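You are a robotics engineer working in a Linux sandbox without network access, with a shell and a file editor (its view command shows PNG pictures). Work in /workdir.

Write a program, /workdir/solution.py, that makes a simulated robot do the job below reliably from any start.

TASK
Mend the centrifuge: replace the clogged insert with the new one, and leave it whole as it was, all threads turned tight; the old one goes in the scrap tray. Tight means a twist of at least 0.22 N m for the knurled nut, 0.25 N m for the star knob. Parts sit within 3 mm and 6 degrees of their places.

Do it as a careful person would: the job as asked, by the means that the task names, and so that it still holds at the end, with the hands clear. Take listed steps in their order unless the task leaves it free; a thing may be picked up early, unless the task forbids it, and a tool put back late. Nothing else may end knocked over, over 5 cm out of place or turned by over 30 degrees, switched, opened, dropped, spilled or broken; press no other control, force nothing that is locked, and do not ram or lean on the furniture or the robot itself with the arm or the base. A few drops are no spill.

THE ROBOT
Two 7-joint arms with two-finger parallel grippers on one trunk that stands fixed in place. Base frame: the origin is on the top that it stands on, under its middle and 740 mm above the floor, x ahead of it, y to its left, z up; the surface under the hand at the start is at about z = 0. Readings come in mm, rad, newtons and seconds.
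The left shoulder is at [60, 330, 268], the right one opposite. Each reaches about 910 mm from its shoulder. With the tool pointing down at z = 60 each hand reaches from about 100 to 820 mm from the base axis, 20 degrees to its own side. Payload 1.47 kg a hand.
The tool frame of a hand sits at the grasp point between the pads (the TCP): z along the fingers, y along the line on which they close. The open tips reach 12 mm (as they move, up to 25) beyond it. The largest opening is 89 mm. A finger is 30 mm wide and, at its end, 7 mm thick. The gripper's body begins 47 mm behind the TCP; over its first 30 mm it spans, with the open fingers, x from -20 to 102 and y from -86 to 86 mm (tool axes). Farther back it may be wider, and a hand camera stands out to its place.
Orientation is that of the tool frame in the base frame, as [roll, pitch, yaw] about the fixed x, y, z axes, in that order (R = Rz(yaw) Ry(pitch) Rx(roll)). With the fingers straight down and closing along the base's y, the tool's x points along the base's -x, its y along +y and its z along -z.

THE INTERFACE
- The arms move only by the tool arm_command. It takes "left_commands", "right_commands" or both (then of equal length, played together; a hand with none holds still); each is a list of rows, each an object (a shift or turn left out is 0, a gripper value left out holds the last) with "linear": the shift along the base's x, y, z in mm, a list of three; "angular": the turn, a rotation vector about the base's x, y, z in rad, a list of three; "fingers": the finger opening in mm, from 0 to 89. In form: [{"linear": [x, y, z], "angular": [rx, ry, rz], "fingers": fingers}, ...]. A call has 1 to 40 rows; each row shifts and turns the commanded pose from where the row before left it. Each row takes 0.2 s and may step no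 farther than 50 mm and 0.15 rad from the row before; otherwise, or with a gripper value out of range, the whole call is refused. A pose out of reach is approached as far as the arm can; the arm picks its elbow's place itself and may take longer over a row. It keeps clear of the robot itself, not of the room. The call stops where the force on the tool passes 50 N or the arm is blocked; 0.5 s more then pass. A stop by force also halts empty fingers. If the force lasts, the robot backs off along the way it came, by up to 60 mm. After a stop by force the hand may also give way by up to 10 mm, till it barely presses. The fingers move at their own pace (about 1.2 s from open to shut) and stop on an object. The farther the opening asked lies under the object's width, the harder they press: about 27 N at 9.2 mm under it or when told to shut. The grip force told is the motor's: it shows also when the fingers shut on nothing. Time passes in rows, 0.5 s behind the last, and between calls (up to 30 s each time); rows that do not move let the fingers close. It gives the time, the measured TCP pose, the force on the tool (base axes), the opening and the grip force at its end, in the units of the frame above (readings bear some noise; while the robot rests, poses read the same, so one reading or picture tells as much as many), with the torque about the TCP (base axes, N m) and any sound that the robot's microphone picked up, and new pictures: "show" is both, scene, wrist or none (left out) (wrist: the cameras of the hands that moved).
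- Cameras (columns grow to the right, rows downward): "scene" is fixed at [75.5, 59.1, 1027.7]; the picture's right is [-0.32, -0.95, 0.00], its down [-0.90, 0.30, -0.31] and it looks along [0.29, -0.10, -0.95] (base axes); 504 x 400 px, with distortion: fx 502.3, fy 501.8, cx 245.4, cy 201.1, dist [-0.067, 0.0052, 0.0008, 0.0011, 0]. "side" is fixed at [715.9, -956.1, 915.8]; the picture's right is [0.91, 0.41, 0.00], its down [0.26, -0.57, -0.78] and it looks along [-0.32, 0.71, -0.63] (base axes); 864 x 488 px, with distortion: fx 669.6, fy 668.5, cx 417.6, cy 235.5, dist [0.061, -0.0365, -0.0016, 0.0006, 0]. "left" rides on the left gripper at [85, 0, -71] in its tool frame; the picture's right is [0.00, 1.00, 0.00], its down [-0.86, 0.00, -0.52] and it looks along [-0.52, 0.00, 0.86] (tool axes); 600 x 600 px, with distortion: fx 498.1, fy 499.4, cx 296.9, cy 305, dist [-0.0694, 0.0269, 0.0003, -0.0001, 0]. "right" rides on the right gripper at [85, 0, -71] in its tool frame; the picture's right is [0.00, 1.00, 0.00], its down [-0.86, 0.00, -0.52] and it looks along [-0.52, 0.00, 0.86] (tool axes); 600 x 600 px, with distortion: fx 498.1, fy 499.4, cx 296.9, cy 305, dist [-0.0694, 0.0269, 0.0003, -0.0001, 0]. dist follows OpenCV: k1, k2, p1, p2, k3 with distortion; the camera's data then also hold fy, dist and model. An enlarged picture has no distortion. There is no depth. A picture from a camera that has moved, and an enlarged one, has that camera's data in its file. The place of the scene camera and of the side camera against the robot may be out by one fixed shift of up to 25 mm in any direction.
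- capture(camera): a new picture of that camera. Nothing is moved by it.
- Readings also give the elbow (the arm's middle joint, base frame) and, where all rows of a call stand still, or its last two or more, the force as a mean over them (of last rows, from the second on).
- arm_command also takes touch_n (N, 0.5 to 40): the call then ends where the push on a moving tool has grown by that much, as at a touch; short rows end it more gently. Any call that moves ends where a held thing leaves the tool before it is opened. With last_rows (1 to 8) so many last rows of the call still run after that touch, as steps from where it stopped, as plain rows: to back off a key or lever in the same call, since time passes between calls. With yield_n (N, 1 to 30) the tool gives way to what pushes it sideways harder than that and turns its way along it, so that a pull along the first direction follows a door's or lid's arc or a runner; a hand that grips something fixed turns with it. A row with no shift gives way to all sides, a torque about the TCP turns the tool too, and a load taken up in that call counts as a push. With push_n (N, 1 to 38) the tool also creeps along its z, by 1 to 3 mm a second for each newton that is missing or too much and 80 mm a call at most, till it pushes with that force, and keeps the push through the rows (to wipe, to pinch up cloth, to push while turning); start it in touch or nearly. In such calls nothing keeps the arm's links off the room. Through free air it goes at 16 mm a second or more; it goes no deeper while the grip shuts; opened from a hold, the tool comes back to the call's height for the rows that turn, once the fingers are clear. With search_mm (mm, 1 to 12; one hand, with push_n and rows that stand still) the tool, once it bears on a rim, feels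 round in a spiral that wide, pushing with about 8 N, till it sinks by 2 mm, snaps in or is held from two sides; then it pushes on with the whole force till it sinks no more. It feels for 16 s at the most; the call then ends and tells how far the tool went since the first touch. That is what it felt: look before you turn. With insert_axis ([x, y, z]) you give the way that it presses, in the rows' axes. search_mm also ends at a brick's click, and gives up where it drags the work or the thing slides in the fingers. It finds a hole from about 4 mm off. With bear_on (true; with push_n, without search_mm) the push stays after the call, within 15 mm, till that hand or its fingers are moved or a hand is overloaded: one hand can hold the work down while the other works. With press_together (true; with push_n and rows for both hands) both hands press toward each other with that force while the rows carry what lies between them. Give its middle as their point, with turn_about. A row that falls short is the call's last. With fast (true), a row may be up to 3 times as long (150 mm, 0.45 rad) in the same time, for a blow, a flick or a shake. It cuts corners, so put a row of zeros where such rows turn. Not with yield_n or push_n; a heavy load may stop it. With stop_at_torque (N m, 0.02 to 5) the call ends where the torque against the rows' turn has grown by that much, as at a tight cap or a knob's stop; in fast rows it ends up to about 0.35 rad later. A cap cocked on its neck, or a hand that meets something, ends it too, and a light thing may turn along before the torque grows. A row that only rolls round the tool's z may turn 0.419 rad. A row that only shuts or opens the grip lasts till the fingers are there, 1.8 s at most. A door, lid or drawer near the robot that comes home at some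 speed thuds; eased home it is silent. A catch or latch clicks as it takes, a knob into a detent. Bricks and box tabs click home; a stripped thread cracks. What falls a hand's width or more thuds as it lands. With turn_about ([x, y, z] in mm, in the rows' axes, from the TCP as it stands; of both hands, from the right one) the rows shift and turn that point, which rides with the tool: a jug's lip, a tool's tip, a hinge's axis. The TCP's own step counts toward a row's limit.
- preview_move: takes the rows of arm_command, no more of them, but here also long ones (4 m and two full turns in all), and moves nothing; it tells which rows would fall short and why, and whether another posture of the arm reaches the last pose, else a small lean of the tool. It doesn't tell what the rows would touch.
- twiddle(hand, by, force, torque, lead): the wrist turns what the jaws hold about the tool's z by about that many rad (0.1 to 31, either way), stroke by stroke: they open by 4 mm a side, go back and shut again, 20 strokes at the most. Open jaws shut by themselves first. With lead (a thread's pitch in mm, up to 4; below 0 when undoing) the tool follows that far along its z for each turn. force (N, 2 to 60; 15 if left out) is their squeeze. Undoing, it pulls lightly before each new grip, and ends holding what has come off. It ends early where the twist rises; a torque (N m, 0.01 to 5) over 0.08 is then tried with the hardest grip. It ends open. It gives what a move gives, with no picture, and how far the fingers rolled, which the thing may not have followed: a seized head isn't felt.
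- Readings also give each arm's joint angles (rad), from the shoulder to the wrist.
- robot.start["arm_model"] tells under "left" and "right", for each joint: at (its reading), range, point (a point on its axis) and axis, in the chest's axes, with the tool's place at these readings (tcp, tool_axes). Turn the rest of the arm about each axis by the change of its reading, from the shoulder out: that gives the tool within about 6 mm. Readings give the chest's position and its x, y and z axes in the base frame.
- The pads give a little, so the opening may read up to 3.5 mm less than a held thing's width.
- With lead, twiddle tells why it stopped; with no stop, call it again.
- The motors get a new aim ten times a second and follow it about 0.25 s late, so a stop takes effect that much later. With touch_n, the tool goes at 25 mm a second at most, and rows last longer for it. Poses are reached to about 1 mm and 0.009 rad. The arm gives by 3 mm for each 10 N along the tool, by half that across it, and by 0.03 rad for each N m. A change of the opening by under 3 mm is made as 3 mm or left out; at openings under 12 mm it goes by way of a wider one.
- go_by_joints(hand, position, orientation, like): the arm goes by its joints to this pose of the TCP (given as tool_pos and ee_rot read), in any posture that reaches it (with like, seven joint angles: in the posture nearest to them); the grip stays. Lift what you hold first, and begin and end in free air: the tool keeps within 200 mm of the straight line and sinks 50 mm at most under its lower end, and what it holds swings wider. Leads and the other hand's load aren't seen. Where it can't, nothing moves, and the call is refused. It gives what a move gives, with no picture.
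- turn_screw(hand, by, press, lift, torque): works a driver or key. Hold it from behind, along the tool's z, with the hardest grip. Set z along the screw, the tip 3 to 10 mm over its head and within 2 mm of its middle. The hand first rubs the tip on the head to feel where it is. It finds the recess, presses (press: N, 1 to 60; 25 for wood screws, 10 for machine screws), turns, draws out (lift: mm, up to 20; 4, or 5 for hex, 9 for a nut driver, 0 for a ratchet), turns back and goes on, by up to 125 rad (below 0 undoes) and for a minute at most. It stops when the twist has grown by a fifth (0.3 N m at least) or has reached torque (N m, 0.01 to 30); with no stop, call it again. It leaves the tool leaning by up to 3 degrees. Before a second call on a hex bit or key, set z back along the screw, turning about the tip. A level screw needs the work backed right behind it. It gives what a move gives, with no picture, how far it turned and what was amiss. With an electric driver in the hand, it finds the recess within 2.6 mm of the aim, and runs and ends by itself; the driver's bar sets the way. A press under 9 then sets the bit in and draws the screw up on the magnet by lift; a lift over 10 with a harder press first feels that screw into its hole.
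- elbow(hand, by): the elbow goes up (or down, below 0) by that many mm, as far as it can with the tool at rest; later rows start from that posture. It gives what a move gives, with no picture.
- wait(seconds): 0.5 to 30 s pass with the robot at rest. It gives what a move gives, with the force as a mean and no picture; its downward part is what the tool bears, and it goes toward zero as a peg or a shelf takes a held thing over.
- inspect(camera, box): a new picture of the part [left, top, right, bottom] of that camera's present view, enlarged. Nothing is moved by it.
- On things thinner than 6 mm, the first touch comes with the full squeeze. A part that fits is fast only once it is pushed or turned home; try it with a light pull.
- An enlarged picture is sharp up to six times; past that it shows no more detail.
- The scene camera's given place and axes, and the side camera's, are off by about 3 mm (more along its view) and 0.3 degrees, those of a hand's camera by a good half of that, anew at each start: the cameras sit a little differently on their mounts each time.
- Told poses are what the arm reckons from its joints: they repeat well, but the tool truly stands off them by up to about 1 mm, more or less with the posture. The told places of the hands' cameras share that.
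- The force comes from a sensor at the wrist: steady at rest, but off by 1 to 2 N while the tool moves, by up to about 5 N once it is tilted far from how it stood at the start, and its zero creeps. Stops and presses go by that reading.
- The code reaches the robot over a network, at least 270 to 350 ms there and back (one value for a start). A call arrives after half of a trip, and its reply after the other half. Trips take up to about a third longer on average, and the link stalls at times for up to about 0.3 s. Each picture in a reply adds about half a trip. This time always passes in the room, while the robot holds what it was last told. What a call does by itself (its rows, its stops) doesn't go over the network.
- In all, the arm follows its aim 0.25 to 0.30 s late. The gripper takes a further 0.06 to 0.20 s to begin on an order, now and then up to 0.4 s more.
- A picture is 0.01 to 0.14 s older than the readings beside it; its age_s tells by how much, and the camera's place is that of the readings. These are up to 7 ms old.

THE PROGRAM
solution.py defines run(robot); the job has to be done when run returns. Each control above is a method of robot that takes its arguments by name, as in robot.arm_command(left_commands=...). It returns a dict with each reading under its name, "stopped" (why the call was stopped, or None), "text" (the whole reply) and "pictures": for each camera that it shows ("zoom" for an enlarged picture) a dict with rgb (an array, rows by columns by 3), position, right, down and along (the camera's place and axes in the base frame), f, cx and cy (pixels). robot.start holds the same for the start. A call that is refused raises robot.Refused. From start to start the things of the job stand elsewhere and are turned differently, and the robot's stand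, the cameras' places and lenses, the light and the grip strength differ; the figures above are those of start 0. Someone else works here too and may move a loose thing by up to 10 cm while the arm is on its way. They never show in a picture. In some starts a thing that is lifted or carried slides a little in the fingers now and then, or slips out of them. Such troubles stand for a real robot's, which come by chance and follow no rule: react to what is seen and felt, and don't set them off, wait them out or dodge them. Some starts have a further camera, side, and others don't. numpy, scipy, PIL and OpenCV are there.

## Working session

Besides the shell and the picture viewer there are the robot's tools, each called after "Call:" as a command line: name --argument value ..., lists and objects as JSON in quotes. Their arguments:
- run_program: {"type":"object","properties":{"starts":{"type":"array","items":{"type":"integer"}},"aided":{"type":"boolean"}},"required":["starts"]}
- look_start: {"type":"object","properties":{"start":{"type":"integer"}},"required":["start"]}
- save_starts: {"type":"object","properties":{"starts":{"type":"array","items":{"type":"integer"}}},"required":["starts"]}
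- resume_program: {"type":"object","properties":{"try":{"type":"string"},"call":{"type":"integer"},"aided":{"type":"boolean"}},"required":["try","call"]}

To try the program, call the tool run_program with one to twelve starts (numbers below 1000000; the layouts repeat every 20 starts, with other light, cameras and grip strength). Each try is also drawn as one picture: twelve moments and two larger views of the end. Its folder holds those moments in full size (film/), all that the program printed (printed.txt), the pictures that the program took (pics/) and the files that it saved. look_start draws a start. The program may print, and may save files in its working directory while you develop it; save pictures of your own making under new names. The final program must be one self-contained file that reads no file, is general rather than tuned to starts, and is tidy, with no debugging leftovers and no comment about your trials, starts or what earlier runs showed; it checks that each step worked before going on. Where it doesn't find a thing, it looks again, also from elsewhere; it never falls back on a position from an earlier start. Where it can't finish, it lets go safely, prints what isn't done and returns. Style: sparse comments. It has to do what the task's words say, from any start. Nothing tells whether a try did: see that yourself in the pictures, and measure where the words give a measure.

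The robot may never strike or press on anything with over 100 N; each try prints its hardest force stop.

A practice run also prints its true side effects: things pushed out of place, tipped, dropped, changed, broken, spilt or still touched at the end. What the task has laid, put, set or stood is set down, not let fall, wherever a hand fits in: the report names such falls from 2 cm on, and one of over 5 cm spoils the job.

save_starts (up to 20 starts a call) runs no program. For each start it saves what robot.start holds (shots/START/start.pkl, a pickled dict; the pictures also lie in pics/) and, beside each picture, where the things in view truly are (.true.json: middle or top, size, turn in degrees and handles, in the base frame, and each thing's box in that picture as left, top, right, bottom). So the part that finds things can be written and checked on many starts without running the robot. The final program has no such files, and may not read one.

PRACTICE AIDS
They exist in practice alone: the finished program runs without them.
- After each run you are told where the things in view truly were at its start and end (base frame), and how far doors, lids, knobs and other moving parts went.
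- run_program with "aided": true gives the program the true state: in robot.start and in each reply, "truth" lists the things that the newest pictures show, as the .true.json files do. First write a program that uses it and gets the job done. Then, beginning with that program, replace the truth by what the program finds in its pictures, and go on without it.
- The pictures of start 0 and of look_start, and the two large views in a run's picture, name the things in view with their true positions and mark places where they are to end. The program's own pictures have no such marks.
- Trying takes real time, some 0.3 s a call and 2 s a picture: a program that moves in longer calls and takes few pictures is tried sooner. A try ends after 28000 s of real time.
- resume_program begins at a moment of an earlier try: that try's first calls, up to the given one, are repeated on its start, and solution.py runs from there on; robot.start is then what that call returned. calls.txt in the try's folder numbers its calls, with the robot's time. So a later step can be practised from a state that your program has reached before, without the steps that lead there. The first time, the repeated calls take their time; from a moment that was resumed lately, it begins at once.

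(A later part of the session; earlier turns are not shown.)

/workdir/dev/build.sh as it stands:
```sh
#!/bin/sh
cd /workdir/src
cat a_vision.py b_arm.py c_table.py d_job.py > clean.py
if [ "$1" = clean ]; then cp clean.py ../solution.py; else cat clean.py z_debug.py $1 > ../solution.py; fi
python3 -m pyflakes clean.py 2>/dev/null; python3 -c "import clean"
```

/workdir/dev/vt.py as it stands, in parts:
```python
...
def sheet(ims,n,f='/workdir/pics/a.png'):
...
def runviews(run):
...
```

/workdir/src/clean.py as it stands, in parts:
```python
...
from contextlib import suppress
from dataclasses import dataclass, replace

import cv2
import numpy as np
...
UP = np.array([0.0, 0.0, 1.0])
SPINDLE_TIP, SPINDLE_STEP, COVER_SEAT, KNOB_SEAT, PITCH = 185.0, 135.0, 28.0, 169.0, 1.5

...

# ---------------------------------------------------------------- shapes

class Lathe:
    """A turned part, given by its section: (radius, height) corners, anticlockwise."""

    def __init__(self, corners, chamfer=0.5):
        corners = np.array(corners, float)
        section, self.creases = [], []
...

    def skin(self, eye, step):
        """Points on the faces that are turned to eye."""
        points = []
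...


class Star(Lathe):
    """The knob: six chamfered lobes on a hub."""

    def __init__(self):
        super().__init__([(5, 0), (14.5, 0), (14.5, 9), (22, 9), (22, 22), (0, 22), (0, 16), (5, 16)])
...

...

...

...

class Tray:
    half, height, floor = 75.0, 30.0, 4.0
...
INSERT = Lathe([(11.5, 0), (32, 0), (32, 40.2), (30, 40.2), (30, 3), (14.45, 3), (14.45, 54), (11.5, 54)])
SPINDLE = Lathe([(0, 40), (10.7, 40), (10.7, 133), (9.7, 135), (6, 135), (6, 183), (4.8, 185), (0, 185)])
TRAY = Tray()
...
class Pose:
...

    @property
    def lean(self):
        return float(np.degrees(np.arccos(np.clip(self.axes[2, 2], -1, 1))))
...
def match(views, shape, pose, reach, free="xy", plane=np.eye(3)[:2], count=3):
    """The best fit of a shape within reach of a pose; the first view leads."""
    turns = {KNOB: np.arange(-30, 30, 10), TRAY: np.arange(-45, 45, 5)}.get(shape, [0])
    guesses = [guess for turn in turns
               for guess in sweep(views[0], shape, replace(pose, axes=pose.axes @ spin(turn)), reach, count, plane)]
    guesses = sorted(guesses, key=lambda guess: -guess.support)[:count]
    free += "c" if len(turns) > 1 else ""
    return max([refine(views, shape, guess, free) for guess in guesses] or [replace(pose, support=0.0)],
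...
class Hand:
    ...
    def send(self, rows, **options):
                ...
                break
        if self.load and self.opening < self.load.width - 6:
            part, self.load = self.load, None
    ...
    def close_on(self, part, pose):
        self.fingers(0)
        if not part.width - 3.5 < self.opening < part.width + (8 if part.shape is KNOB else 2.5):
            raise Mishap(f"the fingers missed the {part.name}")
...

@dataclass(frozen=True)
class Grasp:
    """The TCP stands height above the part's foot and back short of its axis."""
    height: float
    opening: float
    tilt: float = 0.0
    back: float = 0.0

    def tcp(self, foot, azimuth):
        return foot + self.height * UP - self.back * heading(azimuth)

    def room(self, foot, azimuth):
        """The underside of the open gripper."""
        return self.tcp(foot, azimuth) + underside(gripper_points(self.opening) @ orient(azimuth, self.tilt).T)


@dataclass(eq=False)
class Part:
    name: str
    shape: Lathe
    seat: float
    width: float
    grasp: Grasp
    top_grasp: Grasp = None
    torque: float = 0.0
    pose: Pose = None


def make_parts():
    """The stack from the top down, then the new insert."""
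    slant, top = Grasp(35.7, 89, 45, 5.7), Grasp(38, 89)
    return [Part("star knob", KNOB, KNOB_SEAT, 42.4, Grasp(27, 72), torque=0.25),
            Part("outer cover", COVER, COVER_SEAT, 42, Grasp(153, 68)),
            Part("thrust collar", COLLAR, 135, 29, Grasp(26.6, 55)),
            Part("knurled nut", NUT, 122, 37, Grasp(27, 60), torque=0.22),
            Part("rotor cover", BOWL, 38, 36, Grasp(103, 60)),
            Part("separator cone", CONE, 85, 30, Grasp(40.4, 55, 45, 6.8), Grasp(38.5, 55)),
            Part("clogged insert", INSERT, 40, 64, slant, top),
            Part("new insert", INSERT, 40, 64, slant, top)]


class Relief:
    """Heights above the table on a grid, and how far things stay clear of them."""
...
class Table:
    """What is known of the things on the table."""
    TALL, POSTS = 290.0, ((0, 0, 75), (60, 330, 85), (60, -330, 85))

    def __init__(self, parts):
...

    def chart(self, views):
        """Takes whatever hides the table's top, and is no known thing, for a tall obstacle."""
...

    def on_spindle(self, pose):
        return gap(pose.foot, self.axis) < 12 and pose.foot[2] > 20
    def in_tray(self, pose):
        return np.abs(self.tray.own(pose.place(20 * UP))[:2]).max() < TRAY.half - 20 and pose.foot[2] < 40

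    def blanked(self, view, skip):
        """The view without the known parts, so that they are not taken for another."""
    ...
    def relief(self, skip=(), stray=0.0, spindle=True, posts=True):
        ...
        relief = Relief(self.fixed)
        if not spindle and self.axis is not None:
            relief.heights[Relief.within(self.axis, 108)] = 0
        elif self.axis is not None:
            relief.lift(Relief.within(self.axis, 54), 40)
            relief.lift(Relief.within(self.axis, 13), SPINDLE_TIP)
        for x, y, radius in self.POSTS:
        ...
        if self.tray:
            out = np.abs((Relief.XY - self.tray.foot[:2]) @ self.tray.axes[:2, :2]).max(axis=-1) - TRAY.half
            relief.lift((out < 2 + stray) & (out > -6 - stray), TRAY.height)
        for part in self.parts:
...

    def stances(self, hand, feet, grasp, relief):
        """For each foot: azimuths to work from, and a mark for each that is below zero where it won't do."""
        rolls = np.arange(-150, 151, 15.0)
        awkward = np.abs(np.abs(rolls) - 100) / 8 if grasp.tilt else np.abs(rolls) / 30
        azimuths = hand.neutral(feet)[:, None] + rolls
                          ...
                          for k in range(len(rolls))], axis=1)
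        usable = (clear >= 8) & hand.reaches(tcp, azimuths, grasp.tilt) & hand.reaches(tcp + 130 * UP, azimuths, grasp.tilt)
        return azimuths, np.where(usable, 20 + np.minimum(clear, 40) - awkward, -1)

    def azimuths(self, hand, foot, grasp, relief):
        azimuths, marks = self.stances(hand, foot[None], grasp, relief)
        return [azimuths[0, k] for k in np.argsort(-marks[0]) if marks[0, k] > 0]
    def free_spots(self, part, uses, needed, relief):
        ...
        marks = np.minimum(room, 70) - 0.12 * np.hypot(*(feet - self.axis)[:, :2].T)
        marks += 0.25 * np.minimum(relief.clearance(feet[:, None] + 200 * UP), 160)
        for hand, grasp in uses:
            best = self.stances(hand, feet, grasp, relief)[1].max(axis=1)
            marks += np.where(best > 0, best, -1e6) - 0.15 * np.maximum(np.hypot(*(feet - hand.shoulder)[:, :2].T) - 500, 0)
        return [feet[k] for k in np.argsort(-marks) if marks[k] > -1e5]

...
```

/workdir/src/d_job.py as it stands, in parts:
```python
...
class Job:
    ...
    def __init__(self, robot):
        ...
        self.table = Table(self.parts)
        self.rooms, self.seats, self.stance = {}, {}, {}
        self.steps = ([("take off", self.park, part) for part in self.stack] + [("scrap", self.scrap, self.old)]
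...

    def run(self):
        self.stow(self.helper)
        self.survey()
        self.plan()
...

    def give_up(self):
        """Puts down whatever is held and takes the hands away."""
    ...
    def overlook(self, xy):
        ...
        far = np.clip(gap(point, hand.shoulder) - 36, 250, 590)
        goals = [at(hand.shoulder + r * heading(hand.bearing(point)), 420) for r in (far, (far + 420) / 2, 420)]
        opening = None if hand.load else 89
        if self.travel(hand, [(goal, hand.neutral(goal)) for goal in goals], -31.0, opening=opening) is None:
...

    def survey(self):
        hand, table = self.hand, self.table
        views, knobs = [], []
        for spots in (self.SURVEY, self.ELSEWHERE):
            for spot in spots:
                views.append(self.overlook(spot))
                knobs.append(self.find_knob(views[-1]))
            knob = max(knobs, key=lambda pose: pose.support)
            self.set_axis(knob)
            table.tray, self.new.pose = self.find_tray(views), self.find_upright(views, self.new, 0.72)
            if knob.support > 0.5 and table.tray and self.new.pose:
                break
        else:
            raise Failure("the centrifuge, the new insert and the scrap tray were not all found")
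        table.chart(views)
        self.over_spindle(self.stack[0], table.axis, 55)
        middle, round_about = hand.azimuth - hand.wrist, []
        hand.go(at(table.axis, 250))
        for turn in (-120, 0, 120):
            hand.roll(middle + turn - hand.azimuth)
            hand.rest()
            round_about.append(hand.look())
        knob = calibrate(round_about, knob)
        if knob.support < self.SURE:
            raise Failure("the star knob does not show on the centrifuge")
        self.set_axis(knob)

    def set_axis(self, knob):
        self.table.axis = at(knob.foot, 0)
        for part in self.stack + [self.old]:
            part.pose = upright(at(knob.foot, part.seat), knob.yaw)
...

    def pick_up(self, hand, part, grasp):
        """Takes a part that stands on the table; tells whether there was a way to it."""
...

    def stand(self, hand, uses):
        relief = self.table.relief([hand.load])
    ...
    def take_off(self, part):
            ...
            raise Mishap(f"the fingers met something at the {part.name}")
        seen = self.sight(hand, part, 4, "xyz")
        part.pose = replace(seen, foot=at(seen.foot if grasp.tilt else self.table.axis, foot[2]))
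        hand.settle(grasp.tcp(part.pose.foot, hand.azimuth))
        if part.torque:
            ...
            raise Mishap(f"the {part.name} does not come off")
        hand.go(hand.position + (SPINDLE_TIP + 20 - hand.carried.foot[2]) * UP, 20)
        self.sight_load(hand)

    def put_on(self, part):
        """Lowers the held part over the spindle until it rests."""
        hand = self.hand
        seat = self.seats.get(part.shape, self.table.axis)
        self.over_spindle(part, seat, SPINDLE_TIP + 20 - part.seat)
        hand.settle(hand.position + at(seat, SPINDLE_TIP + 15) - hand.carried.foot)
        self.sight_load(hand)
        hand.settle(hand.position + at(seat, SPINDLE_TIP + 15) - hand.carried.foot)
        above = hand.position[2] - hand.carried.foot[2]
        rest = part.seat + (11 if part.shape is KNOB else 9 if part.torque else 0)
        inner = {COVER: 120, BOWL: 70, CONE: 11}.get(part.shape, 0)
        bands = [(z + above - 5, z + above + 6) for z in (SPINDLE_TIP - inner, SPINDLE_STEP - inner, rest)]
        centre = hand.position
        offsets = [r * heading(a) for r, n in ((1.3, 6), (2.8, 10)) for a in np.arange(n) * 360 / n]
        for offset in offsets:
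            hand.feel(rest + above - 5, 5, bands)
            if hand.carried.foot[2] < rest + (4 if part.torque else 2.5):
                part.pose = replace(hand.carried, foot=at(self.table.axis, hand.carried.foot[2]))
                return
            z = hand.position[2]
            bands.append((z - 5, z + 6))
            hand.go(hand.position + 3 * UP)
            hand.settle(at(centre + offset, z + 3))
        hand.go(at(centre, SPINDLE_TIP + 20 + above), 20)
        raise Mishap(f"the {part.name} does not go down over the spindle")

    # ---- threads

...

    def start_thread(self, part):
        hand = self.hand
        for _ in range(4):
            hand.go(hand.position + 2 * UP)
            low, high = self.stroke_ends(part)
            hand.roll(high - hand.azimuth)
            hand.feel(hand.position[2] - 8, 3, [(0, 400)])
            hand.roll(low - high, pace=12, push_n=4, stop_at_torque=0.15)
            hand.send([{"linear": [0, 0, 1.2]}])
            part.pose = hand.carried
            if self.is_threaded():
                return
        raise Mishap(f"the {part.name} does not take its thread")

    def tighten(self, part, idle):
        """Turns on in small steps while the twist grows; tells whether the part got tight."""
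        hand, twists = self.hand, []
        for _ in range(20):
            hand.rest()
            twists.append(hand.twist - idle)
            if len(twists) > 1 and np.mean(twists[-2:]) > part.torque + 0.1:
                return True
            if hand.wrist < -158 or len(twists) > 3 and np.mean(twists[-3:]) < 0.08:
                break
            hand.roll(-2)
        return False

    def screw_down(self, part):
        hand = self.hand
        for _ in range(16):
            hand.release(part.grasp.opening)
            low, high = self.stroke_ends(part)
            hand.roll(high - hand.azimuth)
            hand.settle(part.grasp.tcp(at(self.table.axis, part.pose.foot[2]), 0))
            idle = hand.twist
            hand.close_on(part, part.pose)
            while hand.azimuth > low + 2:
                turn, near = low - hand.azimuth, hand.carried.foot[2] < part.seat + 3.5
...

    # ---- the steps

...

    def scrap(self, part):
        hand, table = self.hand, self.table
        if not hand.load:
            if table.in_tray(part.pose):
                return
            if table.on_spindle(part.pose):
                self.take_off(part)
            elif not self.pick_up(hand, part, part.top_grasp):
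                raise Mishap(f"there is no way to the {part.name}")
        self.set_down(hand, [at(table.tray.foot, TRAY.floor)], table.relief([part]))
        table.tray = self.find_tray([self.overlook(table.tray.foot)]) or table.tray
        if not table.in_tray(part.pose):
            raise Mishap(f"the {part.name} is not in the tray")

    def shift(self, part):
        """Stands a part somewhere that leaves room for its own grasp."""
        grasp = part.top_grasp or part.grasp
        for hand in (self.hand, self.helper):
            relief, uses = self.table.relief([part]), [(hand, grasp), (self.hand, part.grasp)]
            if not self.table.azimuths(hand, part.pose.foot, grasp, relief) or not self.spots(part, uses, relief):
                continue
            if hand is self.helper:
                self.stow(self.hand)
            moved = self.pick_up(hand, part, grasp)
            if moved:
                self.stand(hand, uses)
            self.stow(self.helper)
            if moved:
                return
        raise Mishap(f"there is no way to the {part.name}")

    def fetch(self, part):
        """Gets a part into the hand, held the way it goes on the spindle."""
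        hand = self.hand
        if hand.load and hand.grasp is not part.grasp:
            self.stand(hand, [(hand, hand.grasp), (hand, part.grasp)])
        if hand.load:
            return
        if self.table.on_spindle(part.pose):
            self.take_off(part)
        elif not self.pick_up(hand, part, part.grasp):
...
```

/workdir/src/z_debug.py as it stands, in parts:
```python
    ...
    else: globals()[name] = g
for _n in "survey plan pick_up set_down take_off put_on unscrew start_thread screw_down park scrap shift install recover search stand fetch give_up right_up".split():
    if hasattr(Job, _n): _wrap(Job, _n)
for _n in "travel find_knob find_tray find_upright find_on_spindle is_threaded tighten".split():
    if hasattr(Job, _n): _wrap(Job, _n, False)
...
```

View /workdir/pics/a.png

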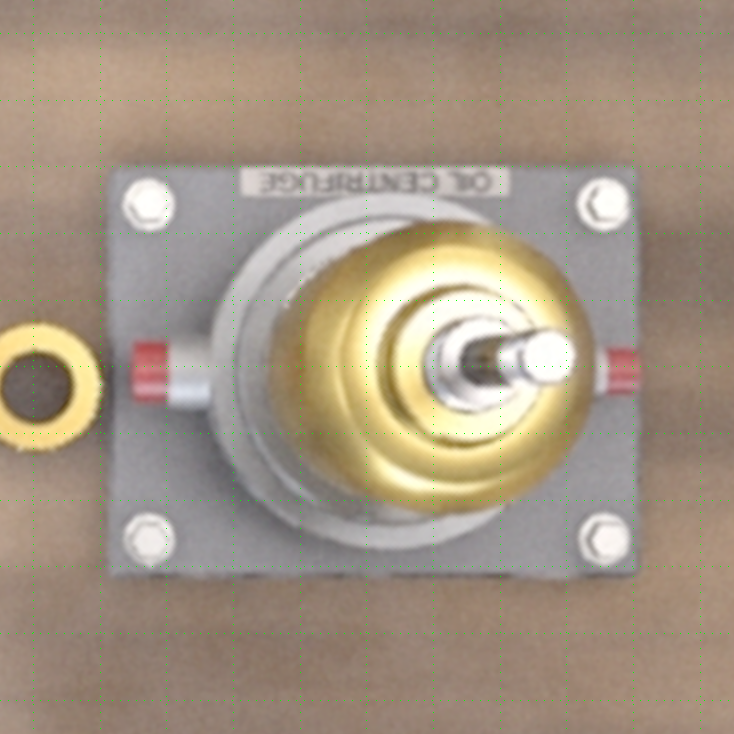

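```bash
cd /workdir/src; mkdir -p ../dev/old; cp a_vision.py b_arm.py c_table.py d_job.py ../dev/old/
python3 - <<'E'
import re
def sub(f,a,b,n=1):
    s=open(f).read(); assert s.count(a)>=1,(f,a); assert n!=1 or s.count(a)==1,(f,a,s.count(a)); open(f,'w').write(s.replace(a,b))
def between(f,a,b,new):
    s=open(f).read(); i=s.index(a); j=s.index(b,i); open(f,'w').write(s[:i]+new+s[j:])
A='a_vision.py'
sub(A,"from dataclasses import dataclass, replace\n","from dataclasses import dataclass, replace\nfrom itertools import product\n")
between(A,"\n    def skin(","\n\nclass Star","")
sub(A,'''anticlockwise."""

''','''anticlockwise."""
    turns = (0,)

''')
sub(A,'''lobes on a hub."""
''','''lobes on a hub."""
    turns = range(-30, 30, 10)
''')
between(A,"class Tray:","\n\nKNOB = ",'''class Box:
    def __init__(self, length, width, height, wall):
        self.half, self.height, self.wall = np.array([length, width]) / 2, height, wall
        self.radius = np.hypot(*self.half)
        self.turns = range(0, 90 if length == width else 180, 5)

    def edges(self, eye, step):
        rows = []
        for k in range(4):
            turn, out, half = spin(90 * k), self.half[k % 2], self.half[1 - k % 2]
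            s = np.arange(-half + step, half - step / 2, 2 * step)
            one = np.ones(len(s))
            for x, z in ((out, 0 if eye @ turn[:, 0] > out else self.height), (out - self.wall, self.height)):
                rows.append(np.c_[np.c_[x * one, s, z * one] @ turn.T, one[:, None] * turn[:, 1], one])
        return np.vstack(rows)
''')
between(A,"SPINDLE = Lathe","\n\n# ------","TRAY, PLATE = Box(150, 150, 30, 2), Box(158, 122, 6, 0)\n")
sub(A,"SPINDLE_TIP, SPINDLE_STEP, COVER_SEAT, KNOB_SEAT, PITCH = 185.0, 135.0, 28.0, 169.0, 1.5","SPINDLE_TIP, NUT_SEAT, COVER_SEAT, KNOB_SEAT, PITCH, TRAY_FLOOR = 185.0, 122.0, 28.0, 169.0, 1.5, 4.0")
sub(A,"    turns = {KNOB: np.arange(-30, 30, 10), TRAY: np.arange(-45, 45, 5)}.get(shape, [0])\n    guesses = [guess for turn in turns\n","    guesses = [guess for turn in shape.turns\n")
sub(A,"len(turns) > 1","len(shape.turns) > 1")
B='b_arm.py'
sub(B,"self.load.width - 6","self.grasp.width - 6")
sub(B,"if not part.width - 3.5 < self.opening < part.width + (8 if part.shape is KNOB else 2.5):","if not -3.5 < self.opening - self.grasp.width < (8 if part.shape is KNOB else 2.5):")
between(B,"    @property\n    def pull","    @property\n    def wrist","")
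C='c_table.py'
between(C,"@dataclass(frozen=True)","class Relief:",'''@dataclass(frozen=True)
class Grasp:
    """The shut fingers stand width apart and end low above the part's foot."""
    width: float
    low: float
    opening: float
    tilt: float = 0.0

    @property
    def height(self):
        lean = np.radians(self.tilt)
        return self.low + finger_reach(self.width) * np.cos(lean) + 15 * abs(np.sin(lean))

    def tcp(self, foot, azimuth):
        lean = np.radians(self.tilt)
        back = finger_reach(self.width) * np.sin(lean) - 15 * np.sign(lean) * (np.cos(lean) - 1 + abs(self.tilt) / 45)
        return foot + self.height * UP - back * heading(azimuth)

    def room(self, foot, azimuth):
        """The underside of the open gripper."""
        return self.tcp(foot, azimuth) + underside(gripper_points(self.opening) @ orient(azimuth, self.tilt).T)

    def variants(self):
        """Other ways to take hold, for a cramped place."""
        return [Grasp(self.width, self.low + rise, self.width + 18, tilt)
                for rise in (0, 5) for tilt in (0, 20, -20, 35, -35)]


@dataclass(eq=False)
class Part:
    """seat is the height of its foot on the spindle; nip is the last turn, in degrees, once it is tight."""
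    name: str
    shape: Lathe
    seat: float
    grasp: Grasp
    torque: float = 0.0
    nip: float = 0.0
    pose: Pose = None


def make_parts():
    """The stack from the top down, then the new insert. The deep parts are held aslant, beside the spindle."""
    return [Part("star knob", KNOB, KNOB_SEAT, Grasp(42.4, 3.4, 72), torque=0.25, nip=13),
            Part("outer cover", COVER, COVER_SEAT, Grasp(42, 129.4, 68)),
            Part("thrust collar", COLLAR, 135, Grasp(29, 1.8, 55)),
            Part("knurled nut", NUT, NUT_SEAT, Grasp(37, 2.8, 60), torque=0.22, nip=60),
            Part("rotor cover", BOWL, 38, Grasp(36, 78.8, 60)),
            Part("separator cone", CONE, 85, Grasp(30, 12.4, 55, 45)),
            Part("clogged insert", INSERT, 40, Grasp(64, 11, 89, 45)),
            Part("new insert", INSERT, 40, Grasp(64, 11, 89, 45))]


''')
sub(C,'''    TALL, POSTS = 290.0, ((0, 0, 75), (60, 330, 85), (60, -330, 85))
''','''    TALL = 290.0
    POSTS = ((-10, 0, 42), (60, 330, 85), (60, -330, 85))  # x, y, radius: the mast and the arms' feet
    MAST_FOOT = ((0, 0, 62, 65), (50, 0, 46, 125))  # x, y, radius, height
''')
between(C,"    def chart(","    def on_spindle",'''    def chart(self, views, plate):
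        """Takes whatever hides the table's top, and is no known thing, for a tall obstacle."""
        self.colour = [np.median(np.concatenate([getattr(view, k)[~view.covered] for view in views]))
                       for k in ("warmth", "green")]
        floor = np.dstack([Relief.XY, np.zeros(Relief.SIZE)])
        seen, bare = np.zeros((2, *Relief.SIZE), bool)
        known = Relief.within(self.axis, PLATE.radius + 10) | Relief.within((20, 0), 130)
        things = [(part.shape, part.pose) for part in self.parts if part.pose] + [(TRAY, self.tray)]
        for view in views:
            row, col, shown = view.lookup(floor)
            seen |= shown
            bare |= shown & self.bare(view)[row, col]
            for shape, pose in things:
                known |= shown & view.outline_mask(view.edges_of(shape, pose, 6)[0], 7)[row, col]
        strange = cv2.morphologyEx(np.uint8(seen & ~bare & ~known), cv2.MORPH_OPEN, np.ones((3, 3), np.uint8))
        relief = Relief()
        relief.lift(~seen & ~known, 60)
        relief.lift(cv2.morphologyEx(strange, cv2.MORPH_CLOSE, np.ones((9, 9), np.uint8)) > 0, self.TALL)
        for x, y, radius, height in self.MAST_FOOT:
            relief.lift(Relief.within((x, y), radius), height)
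        u, v = np.moveaxis(np.abs(plate.own(floor)), -1, 0)[:2]
        slab, bolts, fittings = (u < 81) & (v < 63), np.hypot(u - 68, v - 50) < 9, (u < 75) & (v < 11)
        for where, height in ((slab, 6), (bolts, 11), (fittings, 23), (Relief.within(self.axis, 55), 28)):
            relief.lift(where, height)
        self.fixed = relief.heights

''')
sub(C,"< TRAY.half - 20 and","< TRAY.half[0] - 20 and")
sub(C,'''        if not spindle and self.axis is not None:
            relief.heights[Relief.within(self.axis, 108)] = 0
        elif self.axis is not None:
            relief.lift(Relief.within(self.axis, 54), 40)
''','''        if spindle and self.axis is not None:
            relief.lift(Relief.within(self.axis, 39), 40)
''')
sub(C,".max(axis=-1) - TRAY.half\n",".max(axis=-1) - TRAY.half[0]\n")
sub(C,"    def stances(self, hand, feet, grasp, relief):","    def stances(self, hand, feet, grasp, relief, margin=8):")
sub(C,"        usable = (clear >= 8) & hand.reaches(tcp, azimuths, grasp.tilt) & hand.reaches(tcp + 130 * UP, azimuths, grasp.tilt)\n        return azimuths, np.where(usable,","        usable = hand.reaches(tcp, azimuths, grasp.tilt) & hand.reaches(tcp + 130 * UP, azimuths, grasp.tilt)\n        return azimuths, np.where(usable & (clear >= margin),")
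sub(C,"def azimuths(self, hand, foot, grasp, relief):\n        azimuths, marks = self.stances(hand, foot[None], grasp, relief)","def azimuths(self, hand, foot, grasp, relief, margin=8):\n        azimuths, marks = self.stances(hand, foot[None], grasp, relief, margin)")
sub(C,"np.abs(np.abs(rolls) - 100) / 8 if grasp.tilt else","np.abs(np.abs(rolls) - 100) / 8 if grasp.tilt > 30 else")
sub(C,"        marks += 0.25 * np.minimum(relief.clearance(feet[:, None] + 200 * UP), 160)\n","""        marks += 0.25 * np.minimum(relief.clearance(feet[:, None] + 200 * UP), 160)
        start = self.axis + 100 * unit(feet - self.axis)
        way = np.moveaxis(np.linspace(start, feet, 12), 0, 1) + 12 * UP
        marks += 0.5 * np.minimum(relief.clearance(way) - part.shape.radius, 0)
""")
sub(C,"    def blanked(self",'''    def is_cramped(self, part):
        """Tells whether a part may rest on something else than the table."""
        return self.relief([part]).clearance(part.pose.foot[None] + 3 * UP) < part.shape.radius + 2

    def blanked(self''')
E
grep -n "TRAY.floor\|\.width\|top_grasp\|SPINDLE_STEP" *.py | grep -v clean.py
```

```text
b_arm.py:116:        if self.load and self.opening < self.grasp.width - 6:
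b_arm.py:203:        if not -3.5 < self.opening - self.grasp.width < (8 if part.shape is KNOB else 2.5):
c_table.py:16:        return self.low + finger_reach(self.width) * np.cos(lean) + 15 * abs(np.sin(lean))
c_table.py:20:        back = finger_reach(self.width) * np.sin(lean) - 15 * np.sign(lean) * (np.cos(lean) - 1 + abs(self.tilt) / 45)
c_table.py:29:        return [Grasp(self.width, self.low + rise, self.width + 18, tilt)
d_job.py:183:                    part.pose.foot[2] = TRAY.floor * table.in_tray(part.pose)
d_job.py:233:                                  (self.old, at(table.tray.foot, TRAY.floor), stripped),
d_job.py:339:        bands = [(z + above - 5, z + above + 6) for z in (SPINDLE_TIP - inner, SPINDLE_STEP - inner, rest)]
d_job.py:447:            elif not self.pick_up(hand, part, part.top_grasp):
d_job.py:449:        self.set_down(hand, [at(table.tray.foot, TRAY.floor)], table.relief([part]))
d_job.py:456:        grasp = part.top_grasp or part.grasp
```

```bash
cd /workdir/src; python3 - <<'E'
def sub(f,a,b,n=1):
    s=open(f).read(); assert s.count(a)>=1,(f,a); assert n!=1 or s.count(a)==1,(f,a,s.count(a)); open(f,'w').write(s.replace(a,b))
def between(f,a,b,new):
    s=open(f).read(); i=s.index(a); j=s.index(b,i); open(f,'w').write(s[:i]+new+s[j:])
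D='d_job.py'
sub(D,"TRAY.floor","TRAY_FLOOR",0)
between(D,"        self.rooms, self.seats","    def give_up",'''        self.rooms, self.seats, self.levels, self.stance = {}, {}, {}, {}
        self.steps = ([("take off", self.park, part) for part in self.stack] + [("scrap", self.scrap, self.old)]
                      + [("fit", self.install, part) for part in [self.new] + self.stack[::-1]])

    def run(self):
        self.stow(self.helper)
        self.persist(self.survey)
        self.plan()
        while self.steps:
            self.persist(*self.steps[0][1:])
            self.steps.pop(0)
        self.stow(self.hand)

    def persist(self, step, *part):
        for attempt in range(8):
            try:
                if attempt and part:
                    self.recover(*part)
                return step(*part)
            except Mishap as mishap:
                trouble = mishap
                print(f"{trouble}; looking again")
        raise Failure(trouble)

''')
sub(D,'''        goals = [at(hand.shoulder + r * heading(hand.bearing(point)), 420) for r in (far, (far + 420) / 2, 420)]
''','''        goals = [at(hand.shoulder + r * heading(hand.bearing(point) - aside), 420)
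                 for aside in (0, 12, 24) for r in (far, (far + 420) / 2, 420)]
''')
between(D,"    def survey(self):","    def set_axis",'''    def survey(self):
        hand, table = self.hand, self.table
        views, knobs = [], []
        for spots in (self.SURVEY, self.ELSEWHERE):
            for spot in spots:
                views.append(self.overlook(spot))
                knobs.append(self.find_knob(views[-1]))
            knob = max(knobs, key=lambda pose: pose.support)
            self.set_axis(knob)
            table.tray, self.new.pose = self.find_tray(views), self.find_upright(views, self.new, 0.72)
            if knob.support > 0.5 and table.tray and self.new.pose:
                break
        else:
            raise Mishap("the centrifuge, the new insert and the scrap tray were not all found")
        above = min(views, key=lambda view: gap(view.eye, table.axis))
        table.chart(views, match([table.blanked(above, [])], PLATE, upright(table.axis), 5))
        self.over_spindle(self.stack[0], table.axis, 55)
        middle, round_about = hand.azimuth - hand.wrist, []
        hand.go(at(table.axis, 250))
        for turn in (-120, 0, 120):
            hand.roll(middle + turn - hand.azimuth)
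            hand.rest()
            round_about.append(hand.look())
        knob = calibrate(round_about, knob)
        if knob.support < self.SURE:
            hand.mount[:] = 0
            raise Mishap("the star knob does not show on the centrifuge")
        self.set_axis(knob)

''')
between(D,"    def pick_up(","    def stand(",'''    def pick_up(self, hand, part, grasp, margin=8):
        """Takes a part that stands on the table; tells whether there was a way to it."""
        foot, free = part.pose.foot, "xyzab" if self.table.is_cramped(part) else "xy"
        azimuths = self.table.azimuths(hand, foot, grasp, self.table.relief([part]), margin)
        if part.shape is KNOB:
            azimuths = [nearest(part.pose.yaw, azimuth, 60) for azimuth in azimuths]
        hover = part.shape.height + 45 - grasp.height + (0 if grasp.tilt else 10)
        azimuth = self.travel(hand, [(grasp.tcp(foot, a), a) for a in azimuths], grasp.tilt, hover, grasp.opening)
        if azimuth is None:
            return False

        def target(reach):
            neck = self.sight(hand, part, reach, free).place(grasp.low * UP)
            return grasp.tcp(at(neck, max(neck[2] - grasp.low, 0)), hand.azimuth)

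        hand.grasp = grasp
        if not hand.feel(foot[2] + grasp.height + hover, 6):
            raise Mishap(f"something stands in the way to the {part.name}")
        tcp = target(15)
        if part.shape is KNOB:
            hand.roll(nearest(part.pose.yaw, azimuth, 60) - azimuth)
        hand.settle(at(tcp, hand.position[2]))
        if not hand.feel(tcp[2], 5):
            raise Mishap(f"the fingers met something at the {part.name}")
        hand.settle(target(5))
        hand.close_on(part, part.pose)
        hand.go(hand.position + 20 * UP, 10)
        return True

    def set_down(self, hand, spots, relief):
        """Stands the held part on the first spot that can be reached."""
        part, grasp = hand.load, hand.grasp
        for spot in spots:
            stances = [(grasp.tcp(spot, a), a) for a in self.table.azimuths(hand, spot, grasp, relief)]
            if self.travel(hand, stances[:12 // len(spots) + 2], grasp.tilt, 45) is not None:
                break
        else:
            raise Mishap(f"there is no way to put the {part.name} down")
        self.sight_load(hand)
        rim = spot[2] + part.shape.radius * np.sin(np.radians(hand.carried.lean))
        touch = hand.position[2] - (hand.carried.foot[2] - rim)
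        hand.feel(touch - 6, 4, [(touch - 7, touch + 8)])
        if hand.position[2] > touch + 4:
            self.sight_load(hand)
            if hand.carried.foot[2] > rim + 4:
                raise Mishap(f"something is under the {part.name}")
        part.pose = upright(at(hand.carried.foot, spot[2]), hand.carried.yaw)
        hand.release(grasp.opening)
        self.sight(hand, part, 6)
        hand.go(hand.position + (part.shape.height + 40 - grasp.height) * UP, 20)

''')
sub(D,'''        seen = self.sight(hand, part, 4, "xyz")
''','''        seen = self.sight(hand, part, 4, "xyz")
        self.levels.setdefault(part.shape, seen.foot[2])
''')
between(D,'''        hand.go(hand.position + (SPINDLE_TIP + 20 - hand.carried.foot[2]) * UP, 20)''',"    # ---- threads",'''        hand.go(hand.position + (SPINDLE_TIP + 20 - hand.carried.foot[2]) * UP, 20)

    def put_on(self, part):
        """Lowers the held part over the spindle, feeling round where it catches; tells whether it came to rest."""
        hand = self.hand
        seat = self.seats.get(part.shape, self.table.axis)
        self.over_spindle(part, seat, SPINDLE_TIP + 20 - part.seat)
        if hand.position[2] > SPINDLE_TIP + 40 + part.grasp.height:
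            hand.go(at(hand.position, SPINDLE_TIP + 25 + part.grasp.height))
        self.sight_load(hand)
        centre = hand.position + at(seat, SPINDLE_TIP + 15) - hand.carried.foot
        hand.settle(centre)
        rest = part.seat + (11 if part.shape is KNOB else 9 if part.torque else 0)
        home = rest + (4 if part.torque else 2.5)
        bore = {COVER: 120, BOWL: 70, CONE: 11}.get(part.shape, 0)
        for offset in [r * heading(a) for r, n in ((1.3, 6), (2.8, 10)) for a in np.arange(n) * 360 / n]:
            above = hand.position[2] - hand.carried.foot[2]
            hand.feel(rest + above - 5, 5, [(above + NUT_SEAT - bore - 5, above + SPINDLE_TIP - bore + 6),
                                            (above + rest - 5, above + rest + 6)])
            if home < hand.carried.foot[2] < rest + 12 and not part.torque:
                self.sight_load(hand)
            if hand.carried.foot[2] < home:
                part.pose = replace(hand.carried, foot=at(self.table.axis, hand.carried.foot[2]))
                return True
            hand.go(hand.position + 3 * UP)
            hand.settle(at(centre + offset, hand.position[2]))
        return False

''')
between(D,"    def start_thread","    # ---- the steps",'''    def start_thread(self, part):
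        """Turns the held part onto its thread; tells whether it took."""
        hand = self.hand
        for _ in range(4):
            hand.go(hand.position + 2 * UP)
            low, high = self.stroke_ends(part)
            hand.roll(high - hand.azimuth)
            hand.feel(hand.position[2] - 8, 3, [(0, 400)])
            hand.roll(low - high, pace=12, push_n=4, stop_at_torque=0.15)
            hand.send([{"linear": [0, 0, 1.2]}])
            part.pose = hand.carried
            if self.is_threaded():
                return True
        return False

    def screw_down(self, part):
        """Tight is where a fresh grip meets the full twist at once again. The last nip makes up for the spring-back."""
        hand, stops = self.hand, 0
        for _ in range(20):
            hand.release(part.grasp.opening)
            low, high = self.stroke_ends(part)
            hand.roll(high - hand.azimuth)
            hand.settle(part.grasp.tcp(at(self.table.axis, part.pose.foot[2]), 0))
            hand.close_on(part, part.pose)
            if stops == 2:
                hand.roll(-part.nip, pace=part.nip / 3.5)
                part.pose = hand.carried
                return
            pace = 4 if stops else 8 if part.pose.foot[2] < part.seat + 3.5 else 23
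            if hand.roll(low - high, PITCH * (low - high) / 360, pace, stop_at_torque=part.torque):
                stops = 0
            else:
                stops = stops + 1 if high - hand.azimuth < 30 else 1
            part.pose = hand.carried
        raise Mishap(f"the {part.name} does not get tight")

''')
between(D,"    def scrap(","\n\ndef run(",'''    def scrap(self, part):
        hand, table, upright_grasp = self.hand, self.table, part.grasp.variants()[0]
        if not hand.load and table.in_tray(part.pose):
            return
        spot, relief = at(table.tray.foot, TRAY_FLOOR), table.relief([part])
        if not hand.load and table.on_spindle(part.pose):
            self.take_off(part)
        if not hand.load or not table.azimuths(hand, spot, hand.grasp, relief):
            self.fetch(part, upright_grasp)
        self.set_down(hand, [spot], relief)
        table.tray = self.find_tray([self.overlook(spot)]) or table.tray
        if not table.in_tray(part.pose):
            raise Mishap(f"the {part.name} is not in the tray")

    def shift(self, part, wanted):
        """Stands a part somewhere that leaves room for the wanted grasp."""
        relief = self.table.relief([part])
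        for margin, hand, grasp in product((8, 4), (self.hand, self.helper), part.grasp.variants()):
            uses = [(hand, grasp), (self.hand, wanted)]
            if self.table.azimuths(hand, part.pose.foot, grasp, relief, margin) and self.spots(part, uses, relief):
                self.stow(self.hand if hand is self.helper else self.helper)
                if self.pick_up(hand, part, grasp, margin):
                    self.stand(hand, uses)
                    self.stow(self.helper)
                    return
        raise Mishap(f"there is no way to the {part.name}")

    def fetch(self, part, grasp):
        """Gets a part into the hand, square and with the given grasp."""
        hand = self.hand
        if hand.load and hand.grasp != grasp:
            self.stand(hand, [(hand, hand.grasp), (hand, grasp)])
        if hand.load:
            return
        if self.table.on_spindle(part.pose):
            self.take_off(part)
        elif self.table.is_cramped(part) or not self.pick_up(hand, part, grasp):
            self.shift(part, grasp)
            if not self.pick_up(hand, part, grasp):
                raise Mishap(f"there is no way to the {part.name}")

    def install(self, part):
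        hand, axis = self.hand, self.table.axis
        if not hand.load and not part.torque and self.table.on_spindle(part.pose) and part.pose.foot[2] < part.seat + 2:
            return
        self.fetch(part, part.grasp)
        if not self.put_on(part) or part.torque and not self.start_thread(part):
            self.stand(hand, [(hand, part.grasp)])
            raise Mishap(f"the {part.name} does not go on")
        if part.torque:
            self.screw_down(part)
        hand.release(part.grasp.opening)
        part.pose = seated = upright(at(axis, part.seat), part.pose.yaw)
        if abs(self.sight(hand, part, 4, "xyz").foot[2] - self.levels[part.shape]) > 2.5:
            raise Mishap(f"the {part.name} is not home")
        part.pose = seated
        hand.go(at(hand.position, max(SPINDLE_TIP + 45, hand.position[2] + 25)), 30)
''')
E
cd ..; dev/build.sh; cat dev/t2.py | head -30
```

```text
from vt import *
from scipy.optimize import minimize
# fit the knob's outline on the three-view sets (true pose known; mount fitted for each start)
CEN={1:(370,50),2:(320,100),3:(220,100),7:(320,-50),8:(370,-100),9:(370,0),13:(270,-50),15:(370,0),17:(270,0)}
def calib(views,items,yaw=True,spans=(10,8,6,4,4,3,3,3)):
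    m=views[0].mount; m[:]=0
    xy=items[0][1].foot[:2].copy(); ang=items[0][1].yaw
    for span in spans:
        rows=[];b=[];w=[]
        for v in views:
            for s,p in items:
                miss,wt,ch=residuals(v,s,upright(at(xy,p.foot[2]),ang),span)
                rows.append(np.c_[-ch[:,:3]@v.tool,ch[:,:2],ch[:,5]*(s.__class__ is not Lathe)]);b.append(miss);w.append(wt)
        A=np.vstack(rows);b=np.concatenate(b);w=np.concatenate(w)
        d=np.linalg.solve(A.T@(A*w[:,None])+np.diag([2,2,2,1,1,400]),A.T@(w*b))
        m+=d[:3]; xy+=d[3:5]; ang+=np.degrees(d[5])
    return m.copy(),xy,ang
def getviews(s):
    fs=sorted(glob.glob('/workdir/runs/011_start%d/pics/*_right.png'%s))[1:]
    m=np.zeros(3); return [view(f,89,m) for f in fs[:7]]
if __name__=='__main__':
  for s,c in CEN.items():
    vs=getviews(s)
    for items in ([(KNOB,upright((*c,169),-90))],[(COVER,upright((*c,28),-90))],[(KNOB,upright((*c,169),-90)),(COVER,upright((*c,28)))]):
        m,xy,ang=calib(vs[3:6]+[vs[1]],items)
        print(s,np.round(m,2),np.round(xy-c,2),'%.1f'%ang,end=' | ')
    print()
```

```bash
cd /workdir/src; python3 - <<'E'
def sub(f,a,b,n=1):
    s=open(f).read(); assert s.count(a)==1,(f,a,s.count(a)); open(f,'w').write(s.replace(a,b))
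sub('d_job.py','''        if hand.position[2] > SPINDLE_TIP + 40 + part.grasp.height:
            hand.go(at(hand.position, SPINDLE_TIP + 25 + part.grasp.height))
''','')
E
cd ../dev; ./build.sh; cat > t9.py <<'E'
from vt import *
import time,pickle
class Fake:
    Refused=Exception
ims=[]
for run in sys.argv[1:]:
    s=int(run.split('start')[1])%20
    if run.startswith('011'):
        m=np.zeros(3); vs=[view(f,89,m) for f in sorted(glob.glob('/workdir/runs/%s/pics/*_right.png'%run))[1:4]]
    else:
        d,V=runviews(run); vs=[load(V[n]) for n in sorted(V)[:4]]
    r=Fake(); r.start=pickle.load(open('/workdir/shots/%d/start.pkl'%s,'rb')); j=Job(r); t=time.time(); T=j.table
    knobs=[j.find_knob(v) for v in vs]; knob=max(knobs,key=lambda p:p.support); j.set_axis(knob)
    T.tray=j.find_tray(vs); j.new.pose=j.find_upright(vs,j.new,0.72)
    above=min(vs,key=lambda v:gap(v.eye,T.axis)); t=time.time(); plate=match([T.blanked(above,[])],PLATE,upright(T.axis),5); tp=time.time()-t
    T.chart(vs,plate)
    print(run,'plate %.0f %.2f %.1fs'%(plate.yaw,plate.support,tp),(plate.foot-T.axis).round(1),end=' ')
    t=time.time(); j.plan()
    for p in j.stack:
        rel=T.relief([p]); sp=j.spots(p,[(j.hand,p.grasp)],rel); p.pose=upright(sp[0]); print(len(sp),end=' ')
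    print('%.1fs'%(time.time()-t),[len(r) for r in j.rooms.values()])
    h=T.relief().heights; im=cv2.applyColorMap(np.uint8(np.clip(h,0,300)**0.5*14.5),cv2.COLORMAP_BONE)
    for k,rs in enumerate(j.rooms.values()):
        for n in rs[:1]:
            i,jj=Relief.cells(n[n[:,2]<160]); im[i,jj]=[(255,0,0),(0,255,0),(0,128,255),(255,255,0)][k%4]
    im=cv2.resize(im[30:200,40:320][::-1,::-1],None,fx=1.6,fy=1.6,interpolation=0); cv2.putText(im,run,(5,262),0,0.5,(255,255,0)); ims.append(im)
sheet(ims,3)
E
python3 t9.py 013_start{0,1,2,3,4,5,6,10} 011_start{7,8,9,12,13,15,17}
```

```text
013_start0 plate 91 0.79 0.1s [ 0. -1.  0.] 210 107 164 152 102 69 0.6s [2, 2, 2, 1]
013_start1 plate 90 0.90 0.1s [ 0.6 -0.8 -0. ] 148 57 96 82 52 29 0.6s [2, 2, 2, 1]
013_start2 plate 91 0.91 0.1s [-0.7 -0.5  0. ] 169 60 117 104 53 37 0.5s [2, 2, 0, 1]
013_start3 plate 91 0.69 0.1s [-0.5 -0.3  0. ] 85 13 52 36 21 4 0.5s [2, 2, 0, 1]
013_start4 plate 90 0.90 0.1s [-0.   1.3  0. ] 164 42 113 89 46 29 0.6s [2, 2, 2, 1]
013_start5 plate 90 0.87 0.1s [1.1 0.1 0. ] 201 108 158 149 100 66 0.6s [2, 2, 2, 1]
013_start6 plate 90 0.86 0.1s [-0.9 -1.   0. ] 123 60 68 55 26 11 0.5s [2, 2, 1, 1]
013_start10 plate 90 0.88 0.1s [-0.5  0.3  0. ] 182 93 124 108 84 40 0.6s [2, 2, 2, 1]
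011_start7 plate 91 0.88 0.1s [-0.2 -0.8  0. ] 156 43 191 167 85 94 0.6s [2, 2, 2, 1]
011_start8 plate 91 0.87 0.1s [-0.7 -0.5  0. ] 257 134 205 187 109 112 0.7s [2, 2, 2, 1]
011_start9 plate 91 0.86 0.1s [ 0.3 -0.7 -0. ] 172 74 118 91 53 23 0.6s [2, 2, 2, 1]
011_start12 plate 90 0.66 0.1s [-1.5  0.   0. ] Traceback (most recent call last):
  File "/workdir/dev/t9.py", line 18, in <module>
    t=time.time(); j.plan()
                   ~~~~~~^^
  File "/workdir/src/clean.py", line 1094, in plan
    (self.new, self.new.pose.foot, table.relief(self.parts))):
               ^^^^^^^^^^^^^^^^^^
AttributeError: 'NoneType' object has no attribute 'foot'
```

View /workdir/pics/a.png

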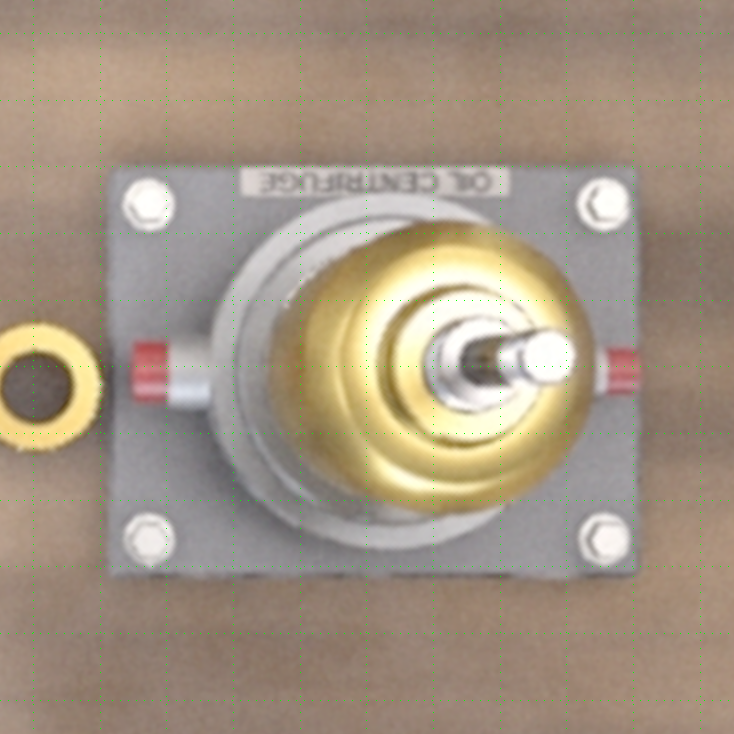

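```bash
cd /workdir/dev; ls ../runs/012_start12; python3 t9.py 013_start{0,1,2,3,4,5,6,10} 011_start{7,8,9,13,15,17} 012_start12 2>&1 | tail -7
```

```text
calls.txt
dump.pkl
film
film.png
log.txt
pics
printed.txt
solution.py
011_start7 plate 91 0.88 0.1s [-0.2 -0.8  0. ] 156 43 191 167 85 94 0.6s [2, 2, 2, 1]
011_start8 plate 91 0.87 0.1s [-0.7 -0.5  0. ] 257 134 205 187 109 112 0.6s [2, 2, 2, 1]
011_start9 plate 91 0.86 0.1s [ 0.3 -0.7 -0. ] 172 74 118 91 53 23 0.5s [2, 2, 2, 1]
011_start13 plate 91 0.85 0.1s [-0.6 -1.4 -0. ] 89 23 85 69 24 38 0.5s [2, 2, 2, 1]
011_start15 plate 90 0.90 0.1s [-1.2 -1.3 -0. ] 128 38 92 72 40 11 0.5s [2, 2, 2, 1]
011_start17 plate 89 0.84 0.1s [-0.3 -1.7  0. ] 50 5 48 27 8 23 0.5s [2, 2, 2, 1]
012_start12 plate 91 0.78 0.1s [ 1.5 -0.7  0. ] 178 85 119 113 66 64 0.6s [2, 2, 2, 1]
```

View /workdir/pics/a.png

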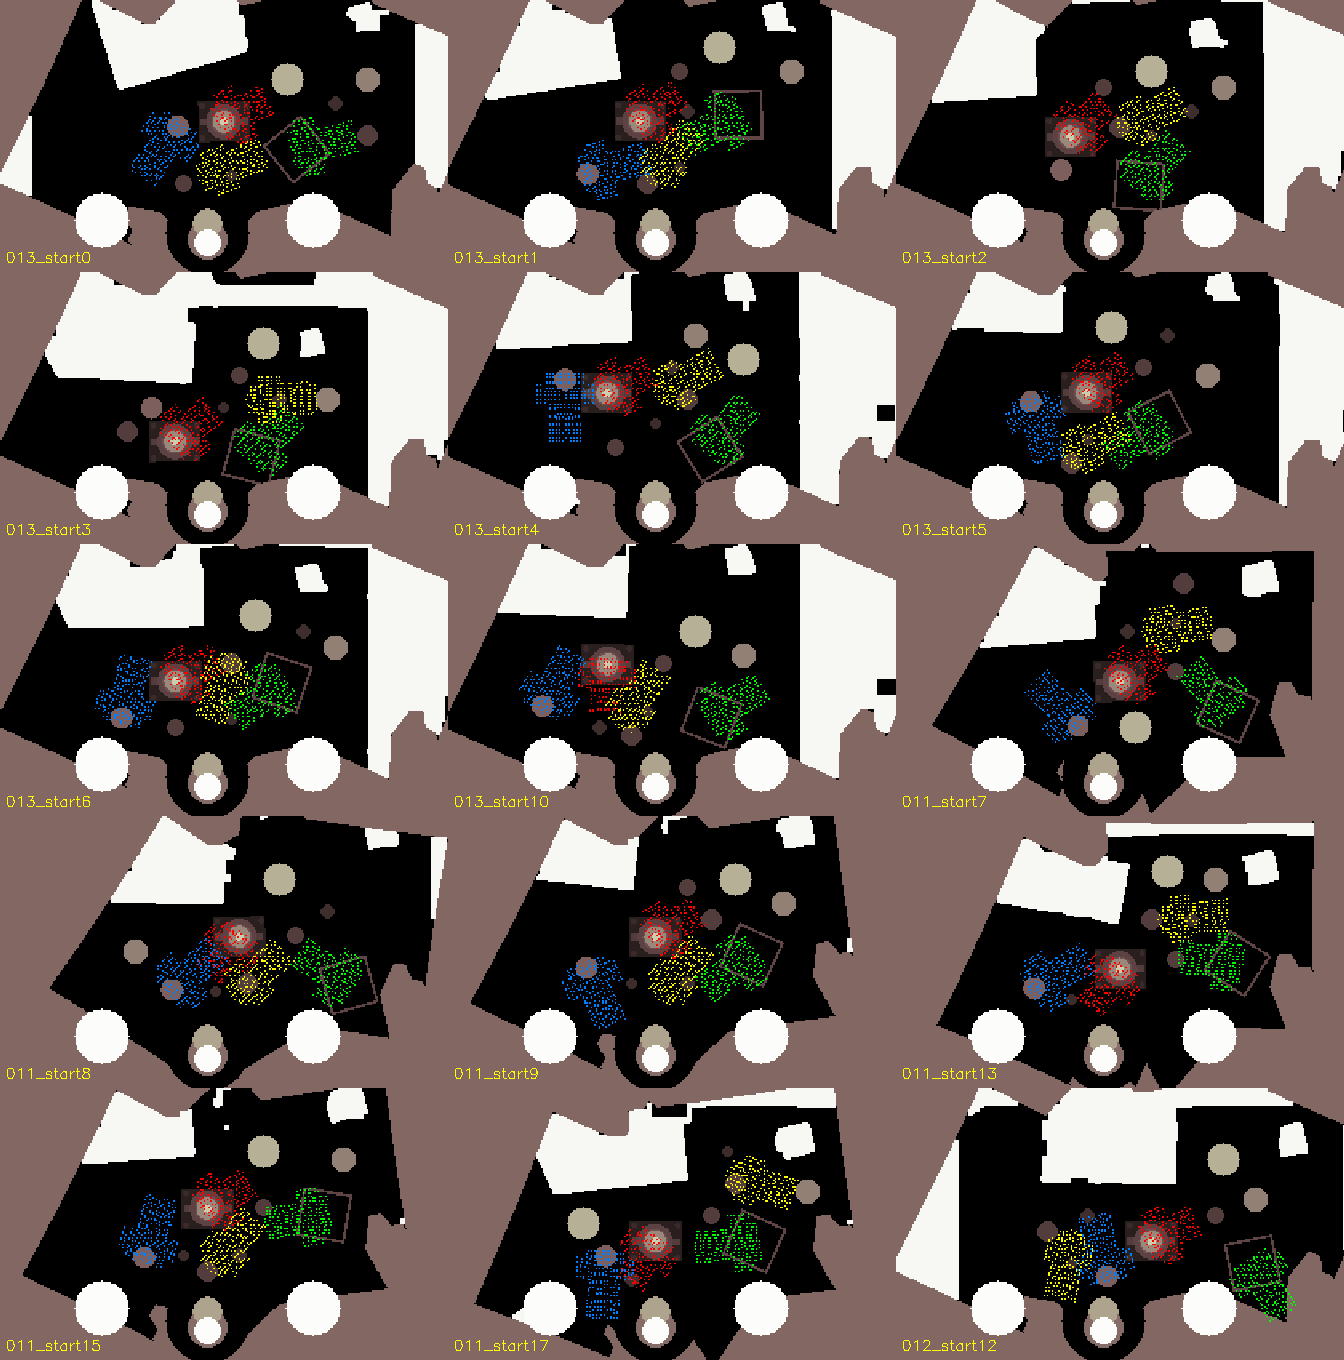

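```bash
cd /workdir; sed -i 's/give_up right_up/give_up right_up/; s/is_threaded tighten/is_threaded/' src/z_debug.py; dev/build.sh
```

```text
(no output)
```

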